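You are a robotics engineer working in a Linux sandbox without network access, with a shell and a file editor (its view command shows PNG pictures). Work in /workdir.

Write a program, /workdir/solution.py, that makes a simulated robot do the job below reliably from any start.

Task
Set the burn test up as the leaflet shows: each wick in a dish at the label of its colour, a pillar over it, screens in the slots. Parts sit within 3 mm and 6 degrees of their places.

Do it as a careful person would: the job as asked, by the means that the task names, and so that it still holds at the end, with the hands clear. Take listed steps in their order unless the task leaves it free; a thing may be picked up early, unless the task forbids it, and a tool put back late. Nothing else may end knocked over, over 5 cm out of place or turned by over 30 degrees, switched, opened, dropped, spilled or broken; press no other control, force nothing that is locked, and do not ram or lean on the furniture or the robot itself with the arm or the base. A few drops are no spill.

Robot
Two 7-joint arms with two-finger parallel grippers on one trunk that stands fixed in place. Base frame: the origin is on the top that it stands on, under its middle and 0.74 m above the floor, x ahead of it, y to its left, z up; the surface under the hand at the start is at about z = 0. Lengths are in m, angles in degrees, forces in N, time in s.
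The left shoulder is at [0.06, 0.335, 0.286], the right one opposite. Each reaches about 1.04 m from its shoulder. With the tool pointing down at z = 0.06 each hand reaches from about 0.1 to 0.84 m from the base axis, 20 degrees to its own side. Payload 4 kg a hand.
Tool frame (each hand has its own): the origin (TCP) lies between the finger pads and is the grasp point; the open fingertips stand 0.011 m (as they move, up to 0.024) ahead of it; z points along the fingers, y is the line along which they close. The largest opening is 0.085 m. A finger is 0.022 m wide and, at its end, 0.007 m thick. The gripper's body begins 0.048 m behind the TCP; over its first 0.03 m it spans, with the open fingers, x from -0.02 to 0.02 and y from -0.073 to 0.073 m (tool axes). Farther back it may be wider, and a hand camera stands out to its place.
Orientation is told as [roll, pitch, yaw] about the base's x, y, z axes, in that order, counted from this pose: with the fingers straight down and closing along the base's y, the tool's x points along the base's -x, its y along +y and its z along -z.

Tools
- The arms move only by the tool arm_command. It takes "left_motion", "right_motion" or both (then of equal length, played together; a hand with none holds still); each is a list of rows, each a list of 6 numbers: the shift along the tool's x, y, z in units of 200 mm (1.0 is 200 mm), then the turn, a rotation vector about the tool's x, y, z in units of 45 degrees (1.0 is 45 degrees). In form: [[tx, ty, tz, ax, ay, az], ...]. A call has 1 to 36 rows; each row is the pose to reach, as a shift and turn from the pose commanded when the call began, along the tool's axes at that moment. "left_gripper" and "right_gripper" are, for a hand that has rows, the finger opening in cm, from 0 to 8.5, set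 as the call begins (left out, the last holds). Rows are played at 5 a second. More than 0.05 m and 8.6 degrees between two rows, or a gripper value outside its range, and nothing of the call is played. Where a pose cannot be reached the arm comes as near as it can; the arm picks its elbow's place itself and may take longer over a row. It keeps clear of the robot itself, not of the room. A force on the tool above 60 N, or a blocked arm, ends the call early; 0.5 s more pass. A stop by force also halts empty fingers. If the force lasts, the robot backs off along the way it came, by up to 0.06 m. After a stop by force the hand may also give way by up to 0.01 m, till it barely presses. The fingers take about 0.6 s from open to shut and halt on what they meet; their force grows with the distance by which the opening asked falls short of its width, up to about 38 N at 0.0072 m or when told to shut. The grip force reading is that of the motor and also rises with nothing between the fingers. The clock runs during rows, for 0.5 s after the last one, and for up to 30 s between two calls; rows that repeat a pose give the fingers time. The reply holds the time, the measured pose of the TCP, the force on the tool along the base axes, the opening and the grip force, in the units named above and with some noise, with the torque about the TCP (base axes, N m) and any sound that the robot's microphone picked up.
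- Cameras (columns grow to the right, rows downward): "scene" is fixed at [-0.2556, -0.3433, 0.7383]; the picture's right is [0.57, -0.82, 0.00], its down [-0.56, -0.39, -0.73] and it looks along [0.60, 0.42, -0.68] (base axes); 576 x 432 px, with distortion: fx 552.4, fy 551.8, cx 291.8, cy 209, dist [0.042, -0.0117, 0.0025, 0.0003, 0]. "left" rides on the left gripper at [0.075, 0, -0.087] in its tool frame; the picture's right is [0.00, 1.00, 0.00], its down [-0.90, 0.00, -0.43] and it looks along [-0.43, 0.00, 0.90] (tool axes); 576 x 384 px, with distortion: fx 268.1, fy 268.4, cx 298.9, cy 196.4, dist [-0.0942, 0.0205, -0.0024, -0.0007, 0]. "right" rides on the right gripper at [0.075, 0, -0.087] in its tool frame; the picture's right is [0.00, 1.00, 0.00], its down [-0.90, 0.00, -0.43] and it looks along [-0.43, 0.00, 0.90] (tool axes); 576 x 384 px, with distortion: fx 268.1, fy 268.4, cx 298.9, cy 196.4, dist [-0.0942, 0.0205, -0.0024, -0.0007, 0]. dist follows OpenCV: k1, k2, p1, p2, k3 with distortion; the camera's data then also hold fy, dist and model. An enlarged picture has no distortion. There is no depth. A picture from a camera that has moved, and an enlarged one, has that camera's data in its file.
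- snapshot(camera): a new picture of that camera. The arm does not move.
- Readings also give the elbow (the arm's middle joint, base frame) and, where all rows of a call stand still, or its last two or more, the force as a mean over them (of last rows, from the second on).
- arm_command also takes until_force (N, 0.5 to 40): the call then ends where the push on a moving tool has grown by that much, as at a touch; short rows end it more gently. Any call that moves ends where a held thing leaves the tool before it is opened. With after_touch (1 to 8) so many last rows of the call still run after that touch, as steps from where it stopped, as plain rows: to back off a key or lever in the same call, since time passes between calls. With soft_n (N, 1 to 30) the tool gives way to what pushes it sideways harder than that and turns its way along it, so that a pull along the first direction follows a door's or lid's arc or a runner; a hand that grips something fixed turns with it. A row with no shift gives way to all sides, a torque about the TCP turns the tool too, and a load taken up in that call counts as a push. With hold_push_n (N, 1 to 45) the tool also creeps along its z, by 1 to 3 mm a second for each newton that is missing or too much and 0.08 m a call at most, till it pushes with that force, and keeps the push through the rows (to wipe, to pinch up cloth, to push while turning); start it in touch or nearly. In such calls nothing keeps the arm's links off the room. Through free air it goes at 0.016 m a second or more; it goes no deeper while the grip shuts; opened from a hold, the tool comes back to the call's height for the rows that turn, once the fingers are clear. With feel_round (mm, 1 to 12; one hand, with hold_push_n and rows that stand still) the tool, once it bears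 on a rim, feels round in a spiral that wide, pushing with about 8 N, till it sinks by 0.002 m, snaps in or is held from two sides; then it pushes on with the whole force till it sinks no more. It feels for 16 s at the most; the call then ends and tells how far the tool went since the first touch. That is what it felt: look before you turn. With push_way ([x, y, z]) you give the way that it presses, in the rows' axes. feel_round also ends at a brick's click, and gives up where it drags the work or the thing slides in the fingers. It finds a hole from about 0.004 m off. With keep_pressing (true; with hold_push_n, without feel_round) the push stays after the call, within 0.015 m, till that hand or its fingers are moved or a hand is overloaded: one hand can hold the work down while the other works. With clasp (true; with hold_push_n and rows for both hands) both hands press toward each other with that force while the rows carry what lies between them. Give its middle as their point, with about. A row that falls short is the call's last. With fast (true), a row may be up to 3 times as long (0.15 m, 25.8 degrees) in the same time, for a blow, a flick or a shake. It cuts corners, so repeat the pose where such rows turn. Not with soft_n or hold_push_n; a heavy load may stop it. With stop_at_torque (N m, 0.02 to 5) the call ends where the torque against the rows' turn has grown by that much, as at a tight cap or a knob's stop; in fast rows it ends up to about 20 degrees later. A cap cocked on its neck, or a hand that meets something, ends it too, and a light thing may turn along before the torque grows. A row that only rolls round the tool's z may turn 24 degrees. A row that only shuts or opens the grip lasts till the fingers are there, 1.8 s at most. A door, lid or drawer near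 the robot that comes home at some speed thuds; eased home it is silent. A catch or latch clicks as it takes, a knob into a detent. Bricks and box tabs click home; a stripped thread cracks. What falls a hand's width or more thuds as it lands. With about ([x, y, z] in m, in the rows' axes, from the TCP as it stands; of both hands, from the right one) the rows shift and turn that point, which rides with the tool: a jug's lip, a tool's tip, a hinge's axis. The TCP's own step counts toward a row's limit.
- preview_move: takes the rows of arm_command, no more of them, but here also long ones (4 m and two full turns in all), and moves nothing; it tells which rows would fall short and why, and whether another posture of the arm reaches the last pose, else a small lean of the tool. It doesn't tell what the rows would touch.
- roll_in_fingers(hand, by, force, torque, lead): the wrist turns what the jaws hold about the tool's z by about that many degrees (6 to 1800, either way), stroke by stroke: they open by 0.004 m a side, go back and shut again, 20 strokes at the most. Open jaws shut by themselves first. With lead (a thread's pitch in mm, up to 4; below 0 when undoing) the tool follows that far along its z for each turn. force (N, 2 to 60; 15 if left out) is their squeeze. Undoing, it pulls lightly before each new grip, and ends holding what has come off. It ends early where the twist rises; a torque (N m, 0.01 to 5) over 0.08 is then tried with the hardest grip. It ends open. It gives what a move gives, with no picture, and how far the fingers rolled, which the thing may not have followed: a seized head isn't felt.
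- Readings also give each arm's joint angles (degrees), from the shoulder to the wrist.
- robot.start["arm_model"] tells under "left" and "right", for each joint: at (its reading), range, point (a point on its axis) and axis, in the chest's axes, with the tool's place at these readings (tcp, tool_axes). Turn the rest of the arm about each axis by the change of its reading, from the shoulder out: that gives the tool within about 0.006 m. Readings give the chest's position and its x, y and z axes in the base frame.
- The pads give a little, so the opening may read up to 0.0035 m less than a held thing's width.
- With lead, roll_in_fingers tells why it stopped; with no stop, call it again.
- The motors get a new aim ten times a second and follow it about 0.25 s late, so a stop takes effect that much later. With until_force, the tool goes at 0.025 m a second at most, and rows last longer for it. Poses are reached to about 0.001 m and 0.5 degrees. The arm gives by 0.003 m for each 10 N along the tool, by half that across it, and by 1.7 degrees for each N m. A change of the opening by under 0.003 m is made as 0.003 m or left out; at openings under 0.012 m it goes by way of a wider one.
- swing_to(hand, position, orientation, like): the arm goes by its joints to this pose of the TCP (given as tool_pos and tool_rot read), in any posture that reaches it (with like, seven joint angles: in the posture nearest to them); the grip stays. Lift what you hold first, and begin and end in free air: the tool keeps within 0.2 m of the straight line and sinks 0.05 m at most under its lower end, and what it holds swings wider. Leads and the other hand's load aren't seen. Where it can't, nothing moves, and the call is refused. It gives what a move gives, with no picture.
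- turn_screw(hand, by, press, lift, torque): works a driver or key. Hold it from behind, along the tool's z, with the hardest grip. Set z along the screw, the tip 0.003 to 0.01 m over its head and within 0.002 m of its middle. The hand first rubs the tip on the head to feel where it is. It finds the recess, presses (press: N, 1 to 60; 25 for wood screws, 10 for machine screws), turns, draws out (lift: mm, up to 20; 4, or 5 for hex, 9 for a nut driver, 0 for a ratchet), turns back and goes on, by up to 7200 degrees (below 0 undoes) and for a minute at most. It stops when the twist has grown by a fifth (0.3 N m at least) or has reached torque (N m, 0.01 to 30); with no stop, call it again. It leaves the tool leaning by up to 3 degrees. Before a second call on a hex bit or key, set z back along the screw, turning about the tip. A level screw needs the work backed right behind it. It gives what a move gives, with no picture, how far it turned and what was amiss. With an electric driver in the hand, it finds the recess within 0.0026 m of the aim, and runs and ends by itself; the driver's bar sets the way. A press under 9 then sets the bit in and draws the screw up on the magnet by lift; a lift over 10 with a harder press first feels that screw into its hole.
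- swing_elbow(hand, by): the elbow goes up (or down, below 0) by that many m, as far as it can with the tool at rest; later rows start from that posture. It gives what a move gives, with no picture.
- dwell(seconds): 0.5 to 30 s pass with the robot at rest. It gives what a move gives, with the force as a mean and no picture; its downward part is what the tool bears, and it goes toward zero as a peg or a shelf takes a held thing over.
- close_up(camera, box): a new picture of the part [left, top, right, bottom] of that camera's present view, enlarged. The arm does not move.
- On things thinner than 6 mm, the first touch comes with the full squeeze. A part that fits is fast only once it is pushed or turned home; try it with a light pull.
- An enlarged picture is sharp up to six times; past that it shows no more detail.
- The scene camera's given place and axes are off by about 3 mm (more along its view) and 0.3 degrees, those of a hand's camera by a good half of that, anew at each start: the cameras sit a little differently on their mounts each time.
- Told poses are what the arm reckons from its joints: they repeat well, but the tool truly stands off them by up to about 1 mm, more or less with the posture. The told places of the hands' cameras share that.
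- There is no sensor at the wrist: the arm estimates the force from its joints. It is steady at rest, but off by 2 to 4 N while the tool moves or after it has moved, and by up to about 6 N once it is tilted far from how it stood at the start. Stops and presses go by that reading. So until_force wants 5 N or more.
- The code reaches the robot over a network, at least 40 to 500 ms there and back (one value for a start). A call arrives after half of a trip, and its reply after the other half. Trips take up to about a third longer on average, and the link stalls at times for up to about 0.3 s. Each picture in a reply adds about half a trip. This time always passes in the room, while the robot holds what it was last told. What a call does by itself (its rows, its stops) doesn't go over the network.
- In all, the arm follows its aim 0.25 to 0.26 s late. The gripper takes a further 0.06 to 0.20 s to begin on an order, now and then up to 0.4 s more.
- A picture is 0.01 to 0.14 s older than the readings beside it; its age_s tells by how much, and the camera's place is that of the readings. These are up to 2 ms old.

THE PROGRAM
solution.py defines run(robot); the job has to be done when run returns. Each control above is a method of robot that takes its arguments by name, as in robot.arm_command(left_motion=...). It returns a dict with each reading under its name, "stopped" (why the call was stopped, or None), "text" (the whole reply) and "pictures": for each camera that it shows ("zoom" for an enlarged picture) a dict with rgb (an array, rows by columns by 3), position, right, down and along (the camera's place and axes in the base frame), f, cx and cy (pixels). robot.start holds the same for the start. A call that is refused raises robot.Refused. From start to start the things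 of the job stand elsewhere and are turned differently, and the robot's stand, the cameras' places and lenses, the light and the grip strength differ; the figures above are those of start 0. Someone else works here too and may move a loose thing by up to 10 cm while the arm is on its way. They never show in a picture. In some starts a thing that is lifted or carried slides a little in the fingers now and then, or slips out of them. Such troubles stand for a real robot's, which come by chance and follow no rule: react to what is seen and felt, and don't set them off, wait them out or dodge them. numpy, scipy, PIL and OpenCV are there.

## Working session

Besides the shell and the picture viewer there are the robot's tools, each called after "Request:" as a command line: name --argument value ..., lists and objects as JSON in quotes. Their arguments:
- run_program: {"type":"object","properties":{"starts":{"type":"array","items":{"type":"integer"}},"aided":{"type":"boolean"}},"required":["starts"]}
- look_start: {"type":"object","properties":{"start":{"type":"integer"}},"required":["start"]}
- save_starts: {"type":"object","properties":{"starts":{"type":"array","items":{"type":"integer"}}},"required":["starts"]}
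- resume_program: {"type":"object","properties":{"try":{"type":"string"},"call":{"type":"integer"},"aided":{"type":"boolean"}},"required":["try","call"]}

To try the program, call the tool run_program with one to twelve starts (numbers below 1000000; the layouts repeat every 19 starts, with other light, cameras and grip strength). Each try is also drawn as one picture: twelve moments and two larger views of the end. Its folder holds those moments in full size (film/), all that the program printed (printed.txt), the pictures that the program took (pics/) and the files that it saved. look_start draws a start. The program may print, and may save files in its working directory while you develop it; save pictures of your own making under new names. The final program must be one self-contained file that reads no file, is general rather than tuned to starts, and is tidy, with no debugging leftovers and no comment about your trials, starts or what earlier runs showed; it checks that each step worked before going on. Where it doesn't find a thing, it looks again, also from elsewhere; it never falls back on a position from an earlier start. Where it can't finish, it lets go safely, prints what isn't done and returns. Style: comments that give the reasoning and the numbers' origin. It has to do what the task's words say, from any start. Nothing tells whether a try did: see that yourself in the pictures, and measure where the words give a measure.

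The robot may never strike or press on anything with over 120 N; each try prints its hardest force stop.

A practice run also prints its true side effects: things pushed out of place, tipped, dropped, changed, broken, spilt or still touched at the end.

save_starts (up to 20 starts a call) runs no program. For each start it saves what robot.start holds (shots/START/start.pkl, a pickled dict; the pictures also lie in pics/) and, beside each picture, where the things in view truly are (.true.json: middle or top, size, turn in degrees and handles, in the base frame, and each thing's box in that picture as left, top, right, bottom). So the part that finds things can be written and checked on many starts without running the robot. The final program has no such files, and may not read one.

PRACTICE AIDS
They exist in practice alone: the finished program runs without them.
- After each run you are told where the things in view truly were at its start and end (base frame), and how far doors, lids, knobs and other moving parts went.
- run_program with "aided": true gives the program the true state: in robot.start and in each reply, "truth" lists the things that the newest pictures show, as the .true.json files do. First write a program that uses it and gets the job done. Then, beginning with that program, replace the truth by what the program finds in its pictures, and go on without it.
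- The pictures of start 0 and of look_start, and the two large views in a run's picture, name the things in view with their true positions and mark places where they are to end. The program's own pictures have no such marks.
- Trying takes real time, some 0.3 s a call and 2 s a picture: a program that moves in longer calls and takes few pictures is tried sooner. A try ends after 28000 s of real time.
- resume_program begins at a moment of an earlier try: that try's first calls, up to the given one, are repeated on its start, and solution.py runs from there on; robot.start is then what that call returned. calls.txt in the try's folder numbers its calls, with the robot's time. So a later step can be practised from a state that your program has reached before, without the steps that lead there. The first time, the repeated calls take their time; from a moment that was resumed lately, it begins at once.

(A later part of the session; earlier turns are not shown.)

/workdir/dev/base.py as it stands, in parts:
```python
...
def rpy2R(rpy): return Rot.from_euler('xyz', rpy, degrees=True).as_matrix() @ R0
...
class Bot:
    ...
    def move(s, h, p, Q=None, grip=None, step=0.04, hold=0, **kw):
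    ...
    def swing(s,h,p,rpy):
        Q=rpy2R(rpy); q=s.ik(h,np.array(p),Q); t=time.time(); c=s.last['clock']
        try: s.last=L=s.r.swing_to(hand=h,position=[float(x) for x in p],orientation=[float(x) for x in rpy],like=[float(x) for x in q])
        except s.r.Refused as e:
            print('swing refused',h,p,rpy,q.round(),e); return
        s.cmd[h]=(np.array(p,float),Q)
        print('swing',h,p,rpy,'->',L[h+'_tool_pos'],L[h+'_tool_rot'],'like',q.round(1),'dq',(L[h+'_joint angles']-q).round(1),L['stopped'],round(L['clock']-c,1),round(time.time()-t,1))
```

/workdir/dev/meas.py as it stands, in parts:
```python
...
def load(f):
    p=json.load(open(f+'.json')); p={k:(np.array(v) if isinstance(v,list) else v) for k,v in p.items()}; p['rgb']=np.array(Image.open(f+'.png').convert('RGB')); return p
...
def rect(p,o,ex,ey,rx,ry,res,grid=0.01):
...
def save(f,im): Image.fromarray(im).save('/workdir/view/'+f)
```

View /workdir/view/a.png

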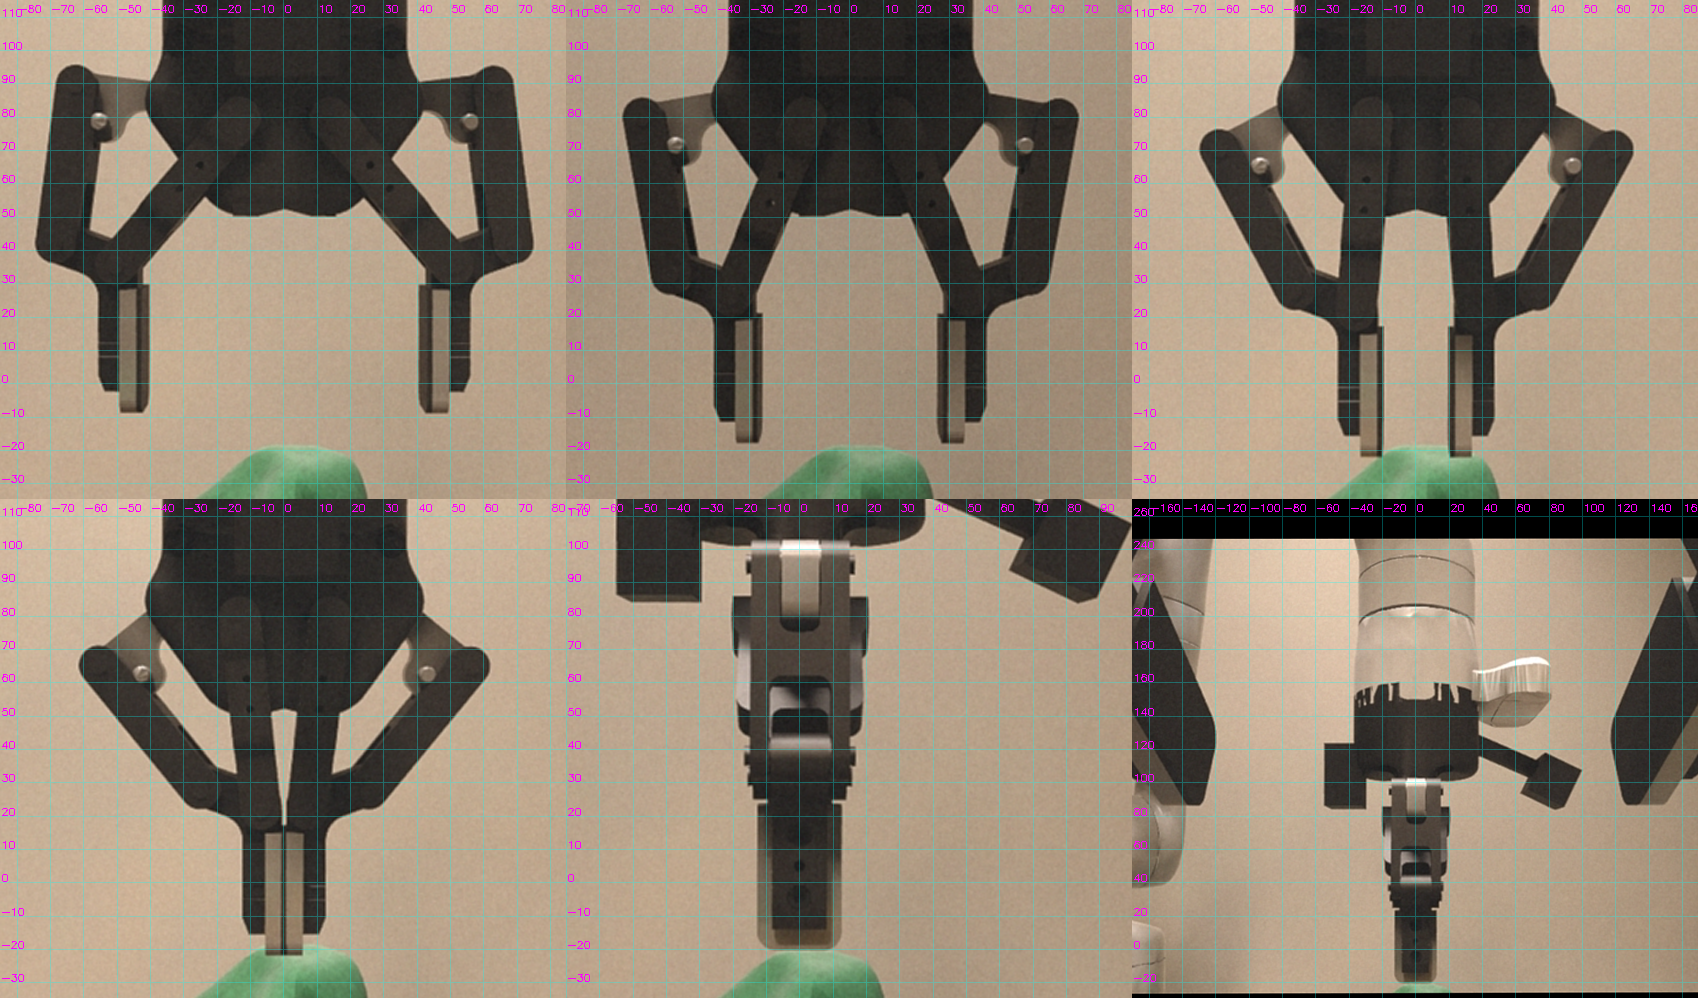

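View /workdir/view/b.png

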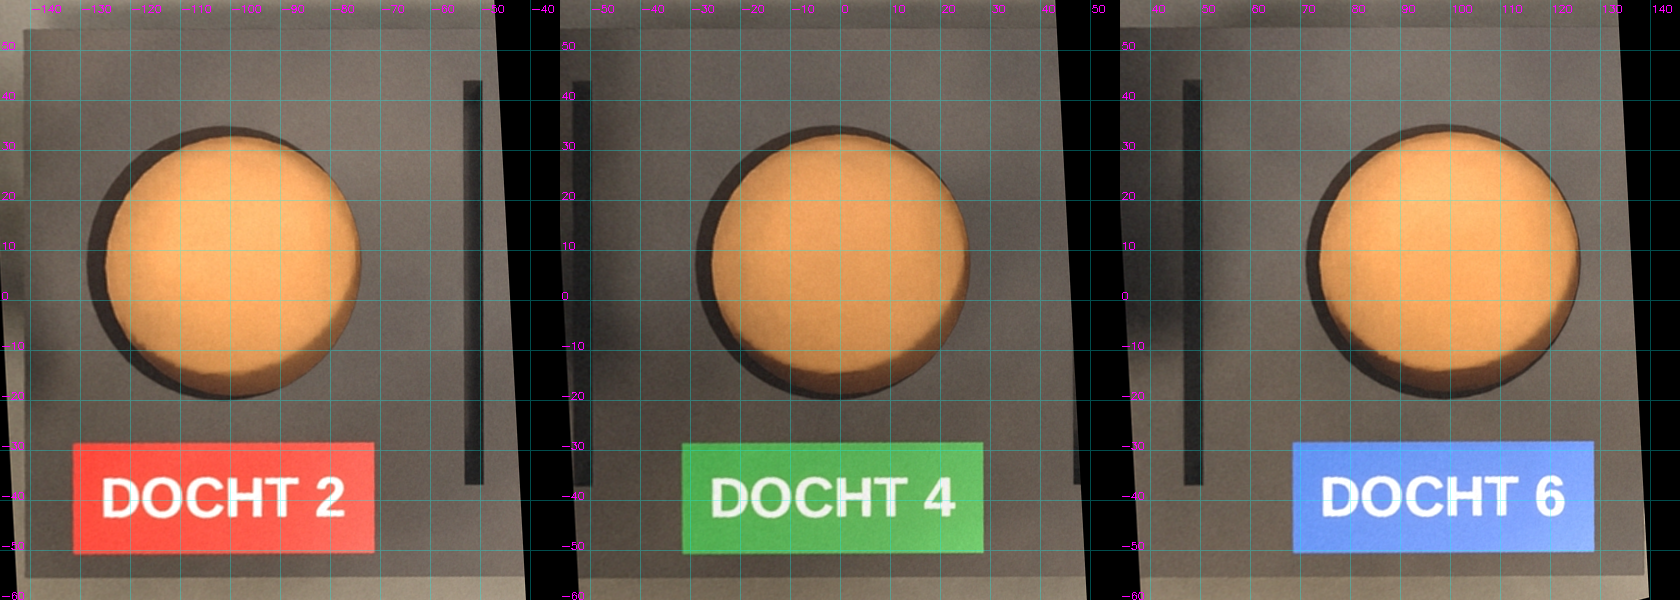

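```bash
cd /workdir; python3 - <<'EOF'
exec(open('/workdir/dev/meas.py').read())
def ray(p,uv):
    K=np.array([[p['f'],0,p['cx']],[0,p.get('fy',p['f']),p['cy']],[0,0,1]])
    x,y=cv2.undistortPoints(np.array([[uv]],float),K,p.get('dist',np.zeros(5)))[0,0]
    return p['right']*x+p['down']*y+p['along']
def onz(p,uv,z):
    r=ray(p,uv); return p['position']+r*(z-p['position'][2])/r[2]
def tri(obs):
    A=0;b=0
    for p,uv in obs:
        r=ray(p,uv); r/=np.linalg.norm(r); M=np.eye(3)-np.outer(r,r); A=A+M; b=b+M@p['position']
    return np.linalg.solve(A,b)
p=load('shots/0/pics/000_right'); print('corner',onz(p,(145,277),0),onz(p,(52,2),0))
S={s:load(f'shots/{s}/pics/000_scene') for s in (0,2,3,13,18,12,4)}
f=lambda u,v,i:((u-(i%2)*864)/1.5,(v-(i//2)*648)/1.5)
print('bracket corners', tri([(S[0],f(318,458,0)),(S[3],f(1266,1082,3)),(S[2],f(330,1027,2))]), tri([(S[0],f(357,482,0)),(S[3],f(1304,1093,3)),(S[2],f(359,1046,2))]))
print('pole foot',tri([(S[0],f(280,520,0)),(S[3],f(1260,1146,3)),(S[13],f(1528,225,1)),(S[12],f(572,328,0))]))
print('pole up',tri([(S[4],f(660,30,0))]+[(load('shots/10/pics/000_scene'),f(652,700,2))]))
ims=[]
for s,ex in ((13,[1,0,0]),(4,[1,0,0])):
    ims.append(rect(S[s],[0,0,0],ex,[0,0,1],(-0.2,0.2),(-0.02,0.8),0.001,0.05))
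p=load('runs/004_start0/pics/011_zoom'); a=rect(p,[0.358,0.323,0.029],[1,0,0],[0,1,0],(-0.03,0.03),(-0.03,0.03),0.000146,0.005)
p=load('runs/004_start0/pics/019_zoom'); t=np.radians(107); b=rect(p,[0.378,0.495,0.009],[np.cos(t),np.sin(t),0],[-np.sin(t),np.cos(t),0],(-0.04,0.04),(-0.015,0.015),0.000195/1.5*1.0,0.005)
p=load('runs/004_start0/pics/009_zoom'); c=rect(p,[0.358,0.323,0.015],[1,0,0],[0,1,0],(-0.03,0.03),(-0.03,0.03),0.000146,0.005)
W=np.zeros((821,800+830,3),np.uint8)
W[:ims[0].shape[0],:400]=ims[0][:,:400];W[:ims[1].shape[0],400:800]=ims[1][:,:400]
W[:a.shape[0],800:800+a.shape[1]]=a; W[:c.shape[0],1215:1215+c.shape[1]]=c; W[420:420+b.shape[0],800:800+b.shape[1]]=b
save('a.png',W)
EOF
```

```text
corner [ 0.7475 -0.5345  0.    ] [ 0.2416 -0.5508  0.    ]
bracket corners [0.0737 0.0309 0.0988] [ 0.0809 -0.0154  0.0892]
pole foot [-0.0091  0.0038  0.1157]
pole up [-0.1717  0.0619  0.7734]
```

View /workdir/view/a.png

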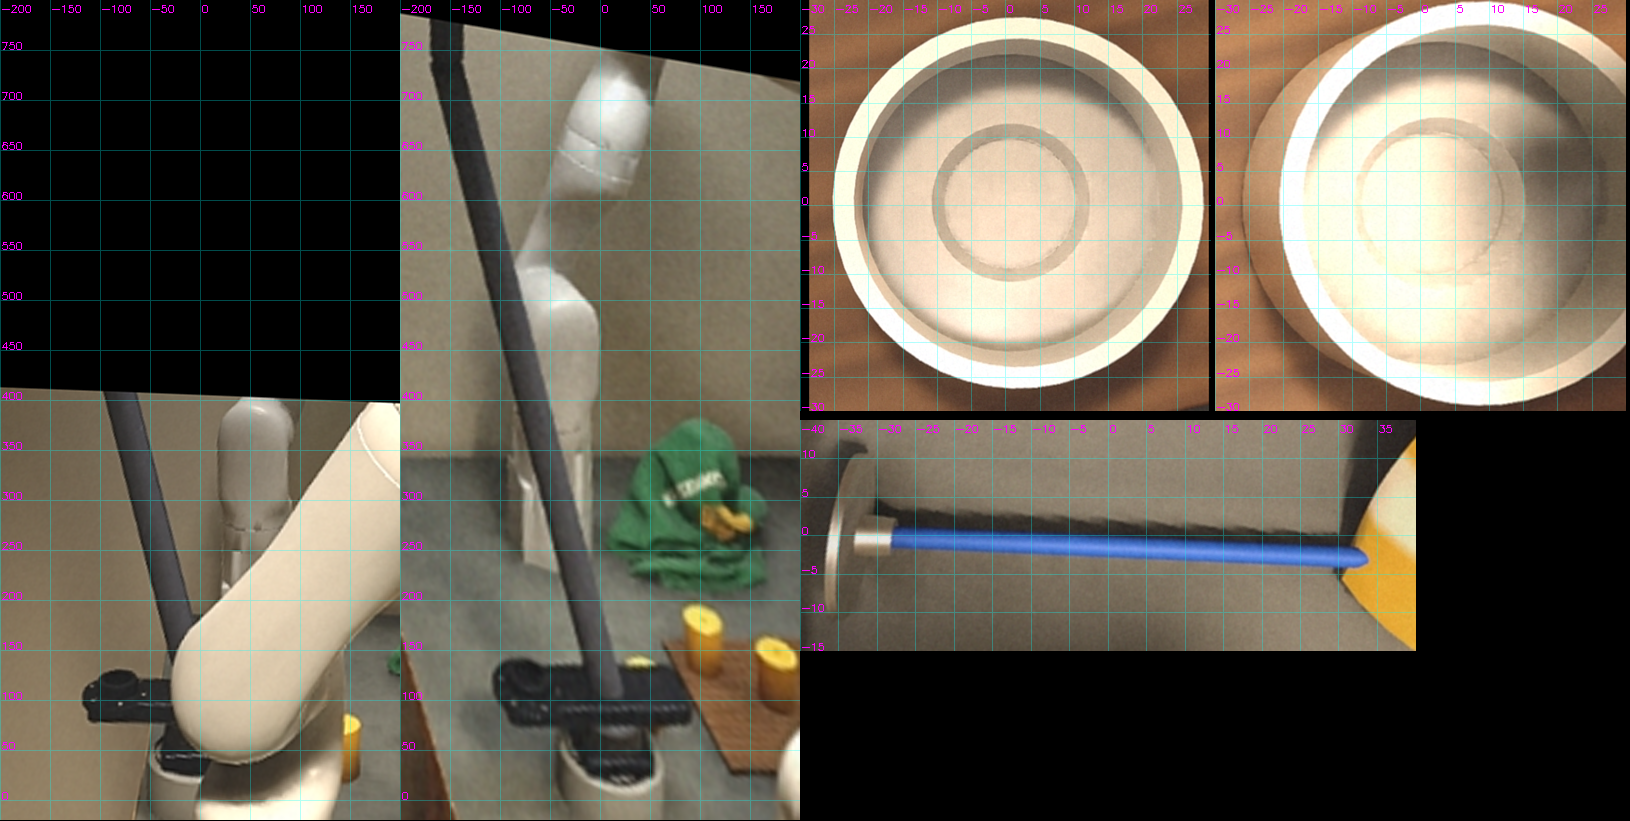

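```bash
cd /workdir && cat > dev/ex1.py <<'EOF'
import io, contextlib
def run(robot):
    with contextlib.redirect_stdout(io.StringIO()) as f:
        go(robot)
    open('log.txt','w').write(f.getvalue())
def go(robot):
    b = Bot(robot); out=[]; truth={}
    def keep(r,h,tag,name='zoom'):
        p=r['pictures'][name]; p=dict(p); p['png']=cv2.imencode('.png',p.pop('rgb'))[1]
        out.append(dict(pic=p,hand=h,tag=tag,pos=b.last[h+'_tool_pos'],rot=b.last[h+'_tool_rot'],gap=b.last[h+'_finger_gap']))
        for t in r.get('truth',[]): truth[(t['name'],tuple(t['centre']))]=t
    for t in robot.start['truth']: truth[(t['name'],tuple(t['centre']))]=t
    def view(h):
        keep(robot.close_up(camera=h,box=[110,0,488,252]),h,'wide')
        for box in ([100,0,304,136],[294,0,498,136],[100,116,304,252],[294,116,498,252]):
            keep(robot.close_up(camera=h,box=box),h,'tile')
    slab=[t for t in truth.values() if 'slab' in t['name']][0]['centre']
    D=rpy2R([0,0,180])
    b.swing('left',[0.44,0.48,0.33],[0,0,180]); b.swing('right',[0.44,-0.16,0.33],[0,0,180])
    for h,way in (('left',[(0.44,0.48),(0.44,0.26),(0.25,0.26),(0.25,0.48)]),('right',[(0.44,-0.16),(0.44,0.06),(0.25,0.06),(0.25,-0.16)])):
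        for xy in way:
            b.move(h,[*xy,0.32],D,hold=1); view(h)
        keep(robot.snapshot(camera=h),h,'full',h)
        keep(robot.close_up(camera=h,box=[120,225,240,345]),h,'finger')
        keep(robot.close_up(camera=h,box=[360,225,480,345]),h,'finger')
        for yaw in (180,180-80,180+80):
            b.move(h,[slab[0],slab[1],0.16],rpy2R([0,0,180]),hold=0) if yaw==260 else None
            b.move(h,[slab[0],slab[1],0.16],rpy2R([0,0,yaw]),hold=2)
            keep(robot.close_up(camera=h,box=[110,0,488,252]),h,'cal')
        b.move(h,[*way[-1],0.32],D)
    pickle.dump(dict(views=out,truth=list(truth.values())),open('survey.pkl','wb'))
EOF
cat dev/base.py dev/ex1.py > solution.py; df -h /workdir | tail -1
```

```text
/dev/vda        252G  1.5G   80G   2% /
```

Request:
run_program --starts '[4,1]' --aided true

```text
start 4: the program ran to its end; ended at 64 s after 72 calls; force stops 0; side effects: none; picture: runs/007_start4/film.png
truly, at the start (base frame, m): burn test slab middle [0.247, 0.166, 0.012], turned -161.0 degrees; drip dish middle [0.125, 0.419, 0.017], turned -170.0 degrees; red test wick middle [0.135, 0.505, 0.034], turned 155.0 degrees; test pillar middle [0.071, -0.081, 0.026], turned 30.0 degrees; drip dish middle [0.213, 0.368, 0.019], turned 121.0 degrees; green test wick middle [0.196, 0.491, 0.043], turned -176.0 degrees; test pillar middle [0.16, -0.14, 0.035], turned -90.0 degrees; drip dish middle [0.359, 0.32, 0.017], turned -136.0 degrees; blue test wick middle [0.364, 0.541, 0.005], turned 28.0 degrees; test pillar middle [0.218, -0.095, 0.035], turned -90.0 degrees; draught screen middle [0.284, -0.095, 0.057], turned -90.0 degrees; draught screen middle [0.349, -0.095, 0.057], turned -90.0 degrees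; burn test leaflet middle [0.522, 0.169, 0.133], turned -89.0 degrees; screen board middle [0.25, -0.095, 0.014], turned -90.0 degrees; green t-shirt middle [0.244, -0.343, 0.036], its own corners (two of the hem, then the upper outer ends) [[0.164, -0.34, 0.003], [0.239, -0.321, 0.002], [0.262, -0.443, 0.001], [0.184, -0.272, 0.003]], the middle of its top edge [0.337, -0.397, 0.002], 18% lying open
truly, at the end (base frame, m): burn test slab middle [0.247, 0.166, 0.012], turned -161.0 degrees; drip dish middle [0.125, 0.419, 0.017], turned -170.0 degrees; red test wick middle [0.135, 0.505, 0.034], turned 155.0 degrees; test pillar middle [0.071, -0.081, 0.026], turned 30.0 degrees; drip dish middle [0.213, 0.368, 0.019], turned 121.0 degrees; green test wick middle [0.196, 0.491, 0.043], turned -176.0 degrees; test pillar middle [0.16, -0.14, 0.035], turned -90.0 degrees; drip dish middle [0.359, 0.32, 0.017], turned -136.0 degrees; blue test wick middle [0.364, 0.541, 0.005], turned 28.0 degrees; test pillar middle [0.218, -0.095, 0.035], turned -90.0 degrees; draught screen middle [0.284, -0.095, 0.057], turned -90.0 degrees; draught screen middle [0.349, -0.095, 0.057], turned -90.0 degrees; screen board middle [0.25, -0.095, 0.014], turned -90.0 degrees; dish board middle [0.254, 0.412, 0.005], turned -91.0 degrees; green t-shirt middle [0.244, -0.343, 0.036], its own corners (two of the hem, then the upper outer ends) [[0.164, -0.34, 0.003], [0.239, -0.321, 0.002], [0.262, -0.443, 0.001], [0.184, -0.272, 0.003]], the middle of its top edge [0.337, -0.397, 0.002], 18% lying open; yellow tea towel middle [0.232, 0.693, 0.021], its own corners [[0.327, 0.774, 0.001], [0.279, 0.686, 0.001], [0.284, 0.602, 0.001], [0.059, 0.749, 0.001]], 24% lying open

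start 1: the program ran to its end; ended at 67 s after 72 calls; force stops 0; side effects: none; picture: runs/007_start1/film.png
truly, at the start (base frame, m): burn test slab middle [0.327, 0.214, 0.012], turned -4.0 degrees; drip dish middle [0.213, 0.436, 0.018], turned -26.0 degrees; red test wick middle [0.242, 0.553, 0.043], turned 35.0 degrees; test pillar middle [0.106, -0.014, 0.026], turned 132.0 degrees; drip dish middle [0.352, 0.46, 0.019], turned -166.0 degrees; green test wick middle [0.289, 0.511, 0.043], turned -72.0 degrees; test pillar middle [0.182, -0.108, 0.019], turned -92.0 degrees; drip dish middle [0.42, 0.408, 0.019], turned -99.0 degrees; blue test wick middle [0.507, 0.455, 0.005], turned -71.0 degrees; test pillar middle [0.317, -0.045, 0.035], turned -91.0 degrees; draught screen middle [0.382, -0.046, 0.057], turned -91.0 degrees; draught screen middle [0.447, -0.047, 0.057], turned -91.0 degrees; dish board middle [0.342, 0.461, 0.005], turned -99.0 degrees; screen board middle [0.349, -0.046, 0.014], turned -91.0 degrees; burn test leaflet middle [0.617, 0.109, 0.133], turned -91.0 degrees; green t-shirt middle [0.344, -0.293, 0.036], its own corners (two of the hem, then the upper outer ends) [[0.264, -0.29, 0.003], [0.339, -0.271, 0.002], [0.362, -0.393, 0.001], [0.285, -0.222, 0.003]], the middle of its top edge [0.438, -0.346, 0.002], 18% lying open
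truly, at the end (base frame, m): burn test slab middle [0.327, 0.214, 0.012], turned -4.0 degrees; drip dish middle [0.213, 0.436, 0.018], turned -26.0 degrees; red test wick middle [0.242, 0.553, 0.043], turned 35.0 degrees; test pillar middle [0.106, -0.014, 0.026], turned 132.0 degrees; drip dish middle [0.352, 0.46, 0.019], turned -166.0 degrees; green test wick middle [0.289, 0.511, 0.043], turned -72.0 degrees; test pillar middle [0.182, -0.108, 0.019], turned -92.0 degrees; drip dish middle [0.42, 0.408, 0.019], turned -99.0 degrees; blue test wick middle [0.507, 0.455, 0.005], turned -71.0 degrees; test pillar middle [0.317, -0.045, 0.035], turned -91.0 degrees; draught screen middle [0.382, -0.046, 0.057], turned -91.0 degrees; green t-shirt middle [0.344, -0.293, 0.036], its own corners (two of the hem, then the upper outer ends) [[0.264, -0.29, 0.003], [0.339, -0.271, 0.002], [0.362, -0.393, 0.001], [0.285, -0.222, 0.003]], the middle of its top edge [0.438, -0.346, 0.002], 18% lying open; dish board middle [0.342, 0.461, 0.005], turned -99.0 degrees; screen board middle [0.349, -0.046, 0.014], turned -91.0 degrees; yellow tea towel middle [0.332, 0.743, 0.021], its own corners [[0.427, 0.824, 0.001], [0.379, 0.736, 0.001], [0.383, 0.652, 0.001], [0.159, 0.799, 0.001]], 24% lying open
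```

```bash
cd /workdir; ls runs runs/*start4 runs/*start1; find . -name "survey.pkl" | xargs ls -la
```

```text
runs:
002_start7
003_start0
004_start0
005_start0
006_start0
007_start1
007_start4

runs/007_start1:
calls.txt
film
film.png
log.txt
pics
printed.txt
solution.py
survey.pkl

runs/007_start4:
calls.txt
film
film.png
log.txt
pics
printed.txt
solution.py
survey.pkl
-rw-r--r-- 1 agent agent 14805185 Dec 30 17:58 ./runs/007_start1/survey.pkl
-rw-r--r-- 1 agent agent 14813161 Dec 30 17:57 ./runs/007_start4/survey.pkl
```

```bash
cd /workdir; cat >> dev/meas.py <<'EOF'
import pickle, glob
def survey(s):
    d=pickle.load(open(sorted(glob.glob(f'/workdir/runs/*_start{s}/survey.pkl'))[-1],'rb'))
    for v in d['views']:
        v['pic']['rgb']=cv2.imdecode(v['pic'].pop('png'),1)
    return d
def grid(ims,cols,w=None):
    if w: ims=[cv2.resize(i,(w,int(round(w*i.shape[0]/i.shape[1]))),interpolation=cv2.INTER_AREA) for i in ims]
    h=max(i.shape[0] for i in ims); w=max(i.shape[1] for i in ims); rows=(len(ims)+cols-1)//cols
    W=np.zeros((rows*h,cols*w,3),np.uint8)
    for k,i in enumerate(ims):
        if i.ndim==2: i=np.dstack([i]*3)
        W[k//cols*h:k//cols*h+i.shape[0],k%cols*w:k%cols*w+i.shape[1]]=i
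    return W
EOF
python3 - <<'EOF'
exec(open('/workdir/dev/meas.py').read())
d=survey(4)
V=[v for v in d['views'] if v['tag']=='wide']+[v for v in d['views'] if v['tag'] in('finger',)][:2]+[v for v in d['views'] if v['tag'] in('cal',)][:2]
print([v['pic']['f'] for v in d['views']][:6])
save('a.png',grid([v['pic']['rgb'] for v in V],3))
EOF
```

```text
[375.6, 675.6, 673.1, 717.2, 714.4, 375.6]
```

View /workdir/view/a.png

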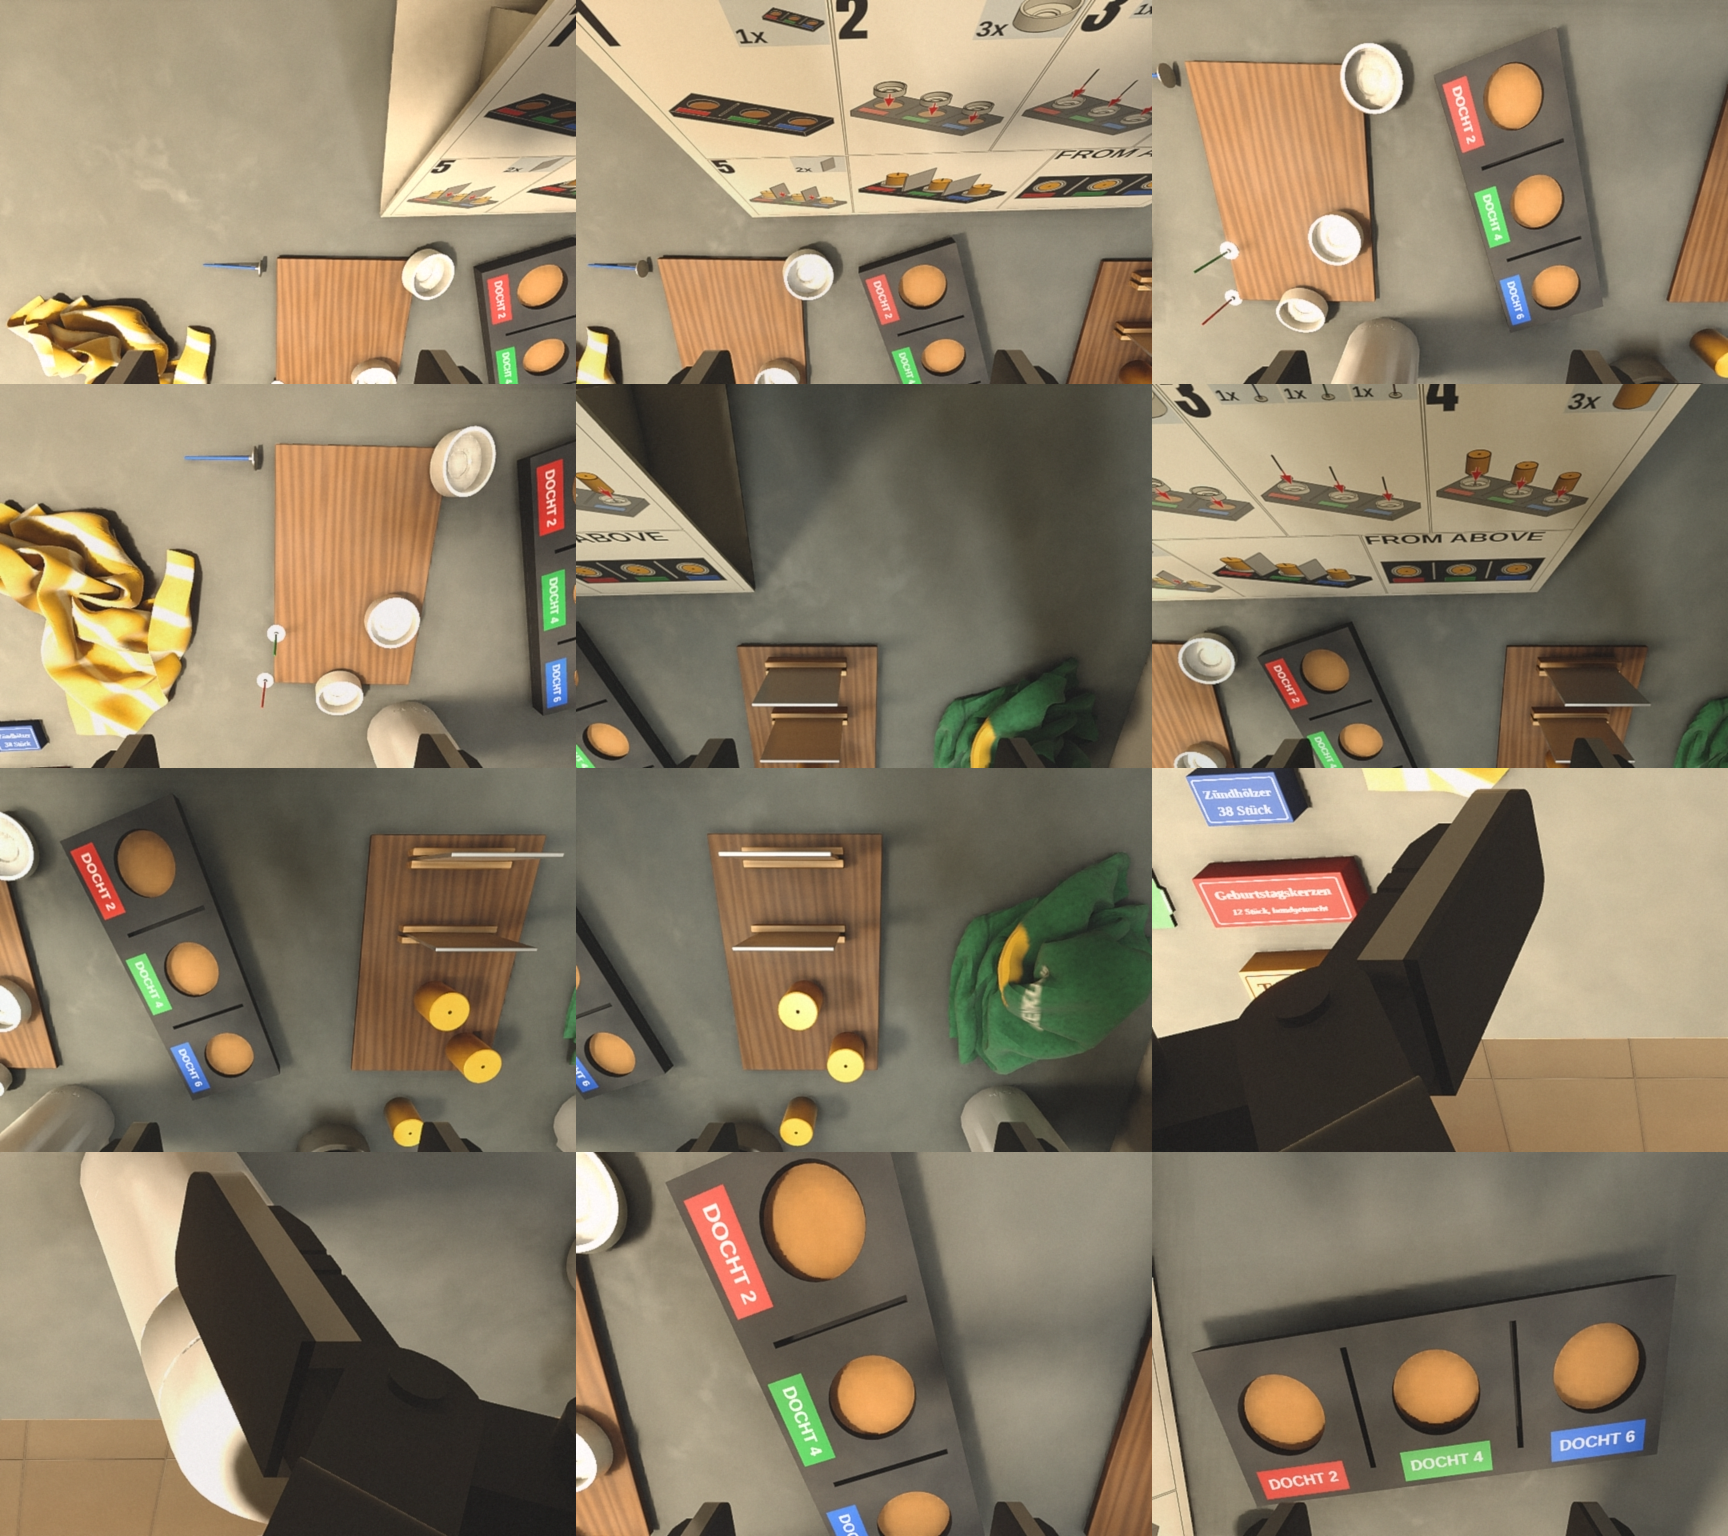

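```bash
cd /workdir && python3 - <<'EOF'
s=open('dev/ex1.py').read()
s=s.replace("""        for box in ([100,0,304,136],[294,0,498,136],[100,116,304,252],[294,116,498,252]):
            keep(robot.close_up(camera=h,box=box),h,'tile')
""","")
s=s.replace("(('left',[(0.44,0.48),(0.44,0.26),(0.25,0.26),(0.25,0.48)]),('right',[(0.44,-0.16),(0.44,0.06),(0.25,0.06),(0.25,-0.16)]))","(('left',[(0.44,0.48),(0.44,0.30),(0.33,0.26),(0.22,0.30),(0.22,0.48),(0.33,0.52)]),('right',[(0.44,-0.16),(0.44,0.02),(0.33,0.08),(0.22,0.04),(0.22,-0.14),(0.33,-0.18)]))")
s=s.replace("""        keep(robot.snapshot(camera=h),h,'full',h)
""","")
s=s.replace("for yaw in (180,180-80,180+80):","for yaw in (260,180,100):").replace("""            b.move(h,[slab[0],slab[1],0.16],rpy2R([0,0,180]),hold=0) if yaw==260 else None
""","")
open('dev/ex1.py','w').write(s)
EOF
cat dev/base.py dev/ex1.py > solution.py
```

```text
(no output)
```

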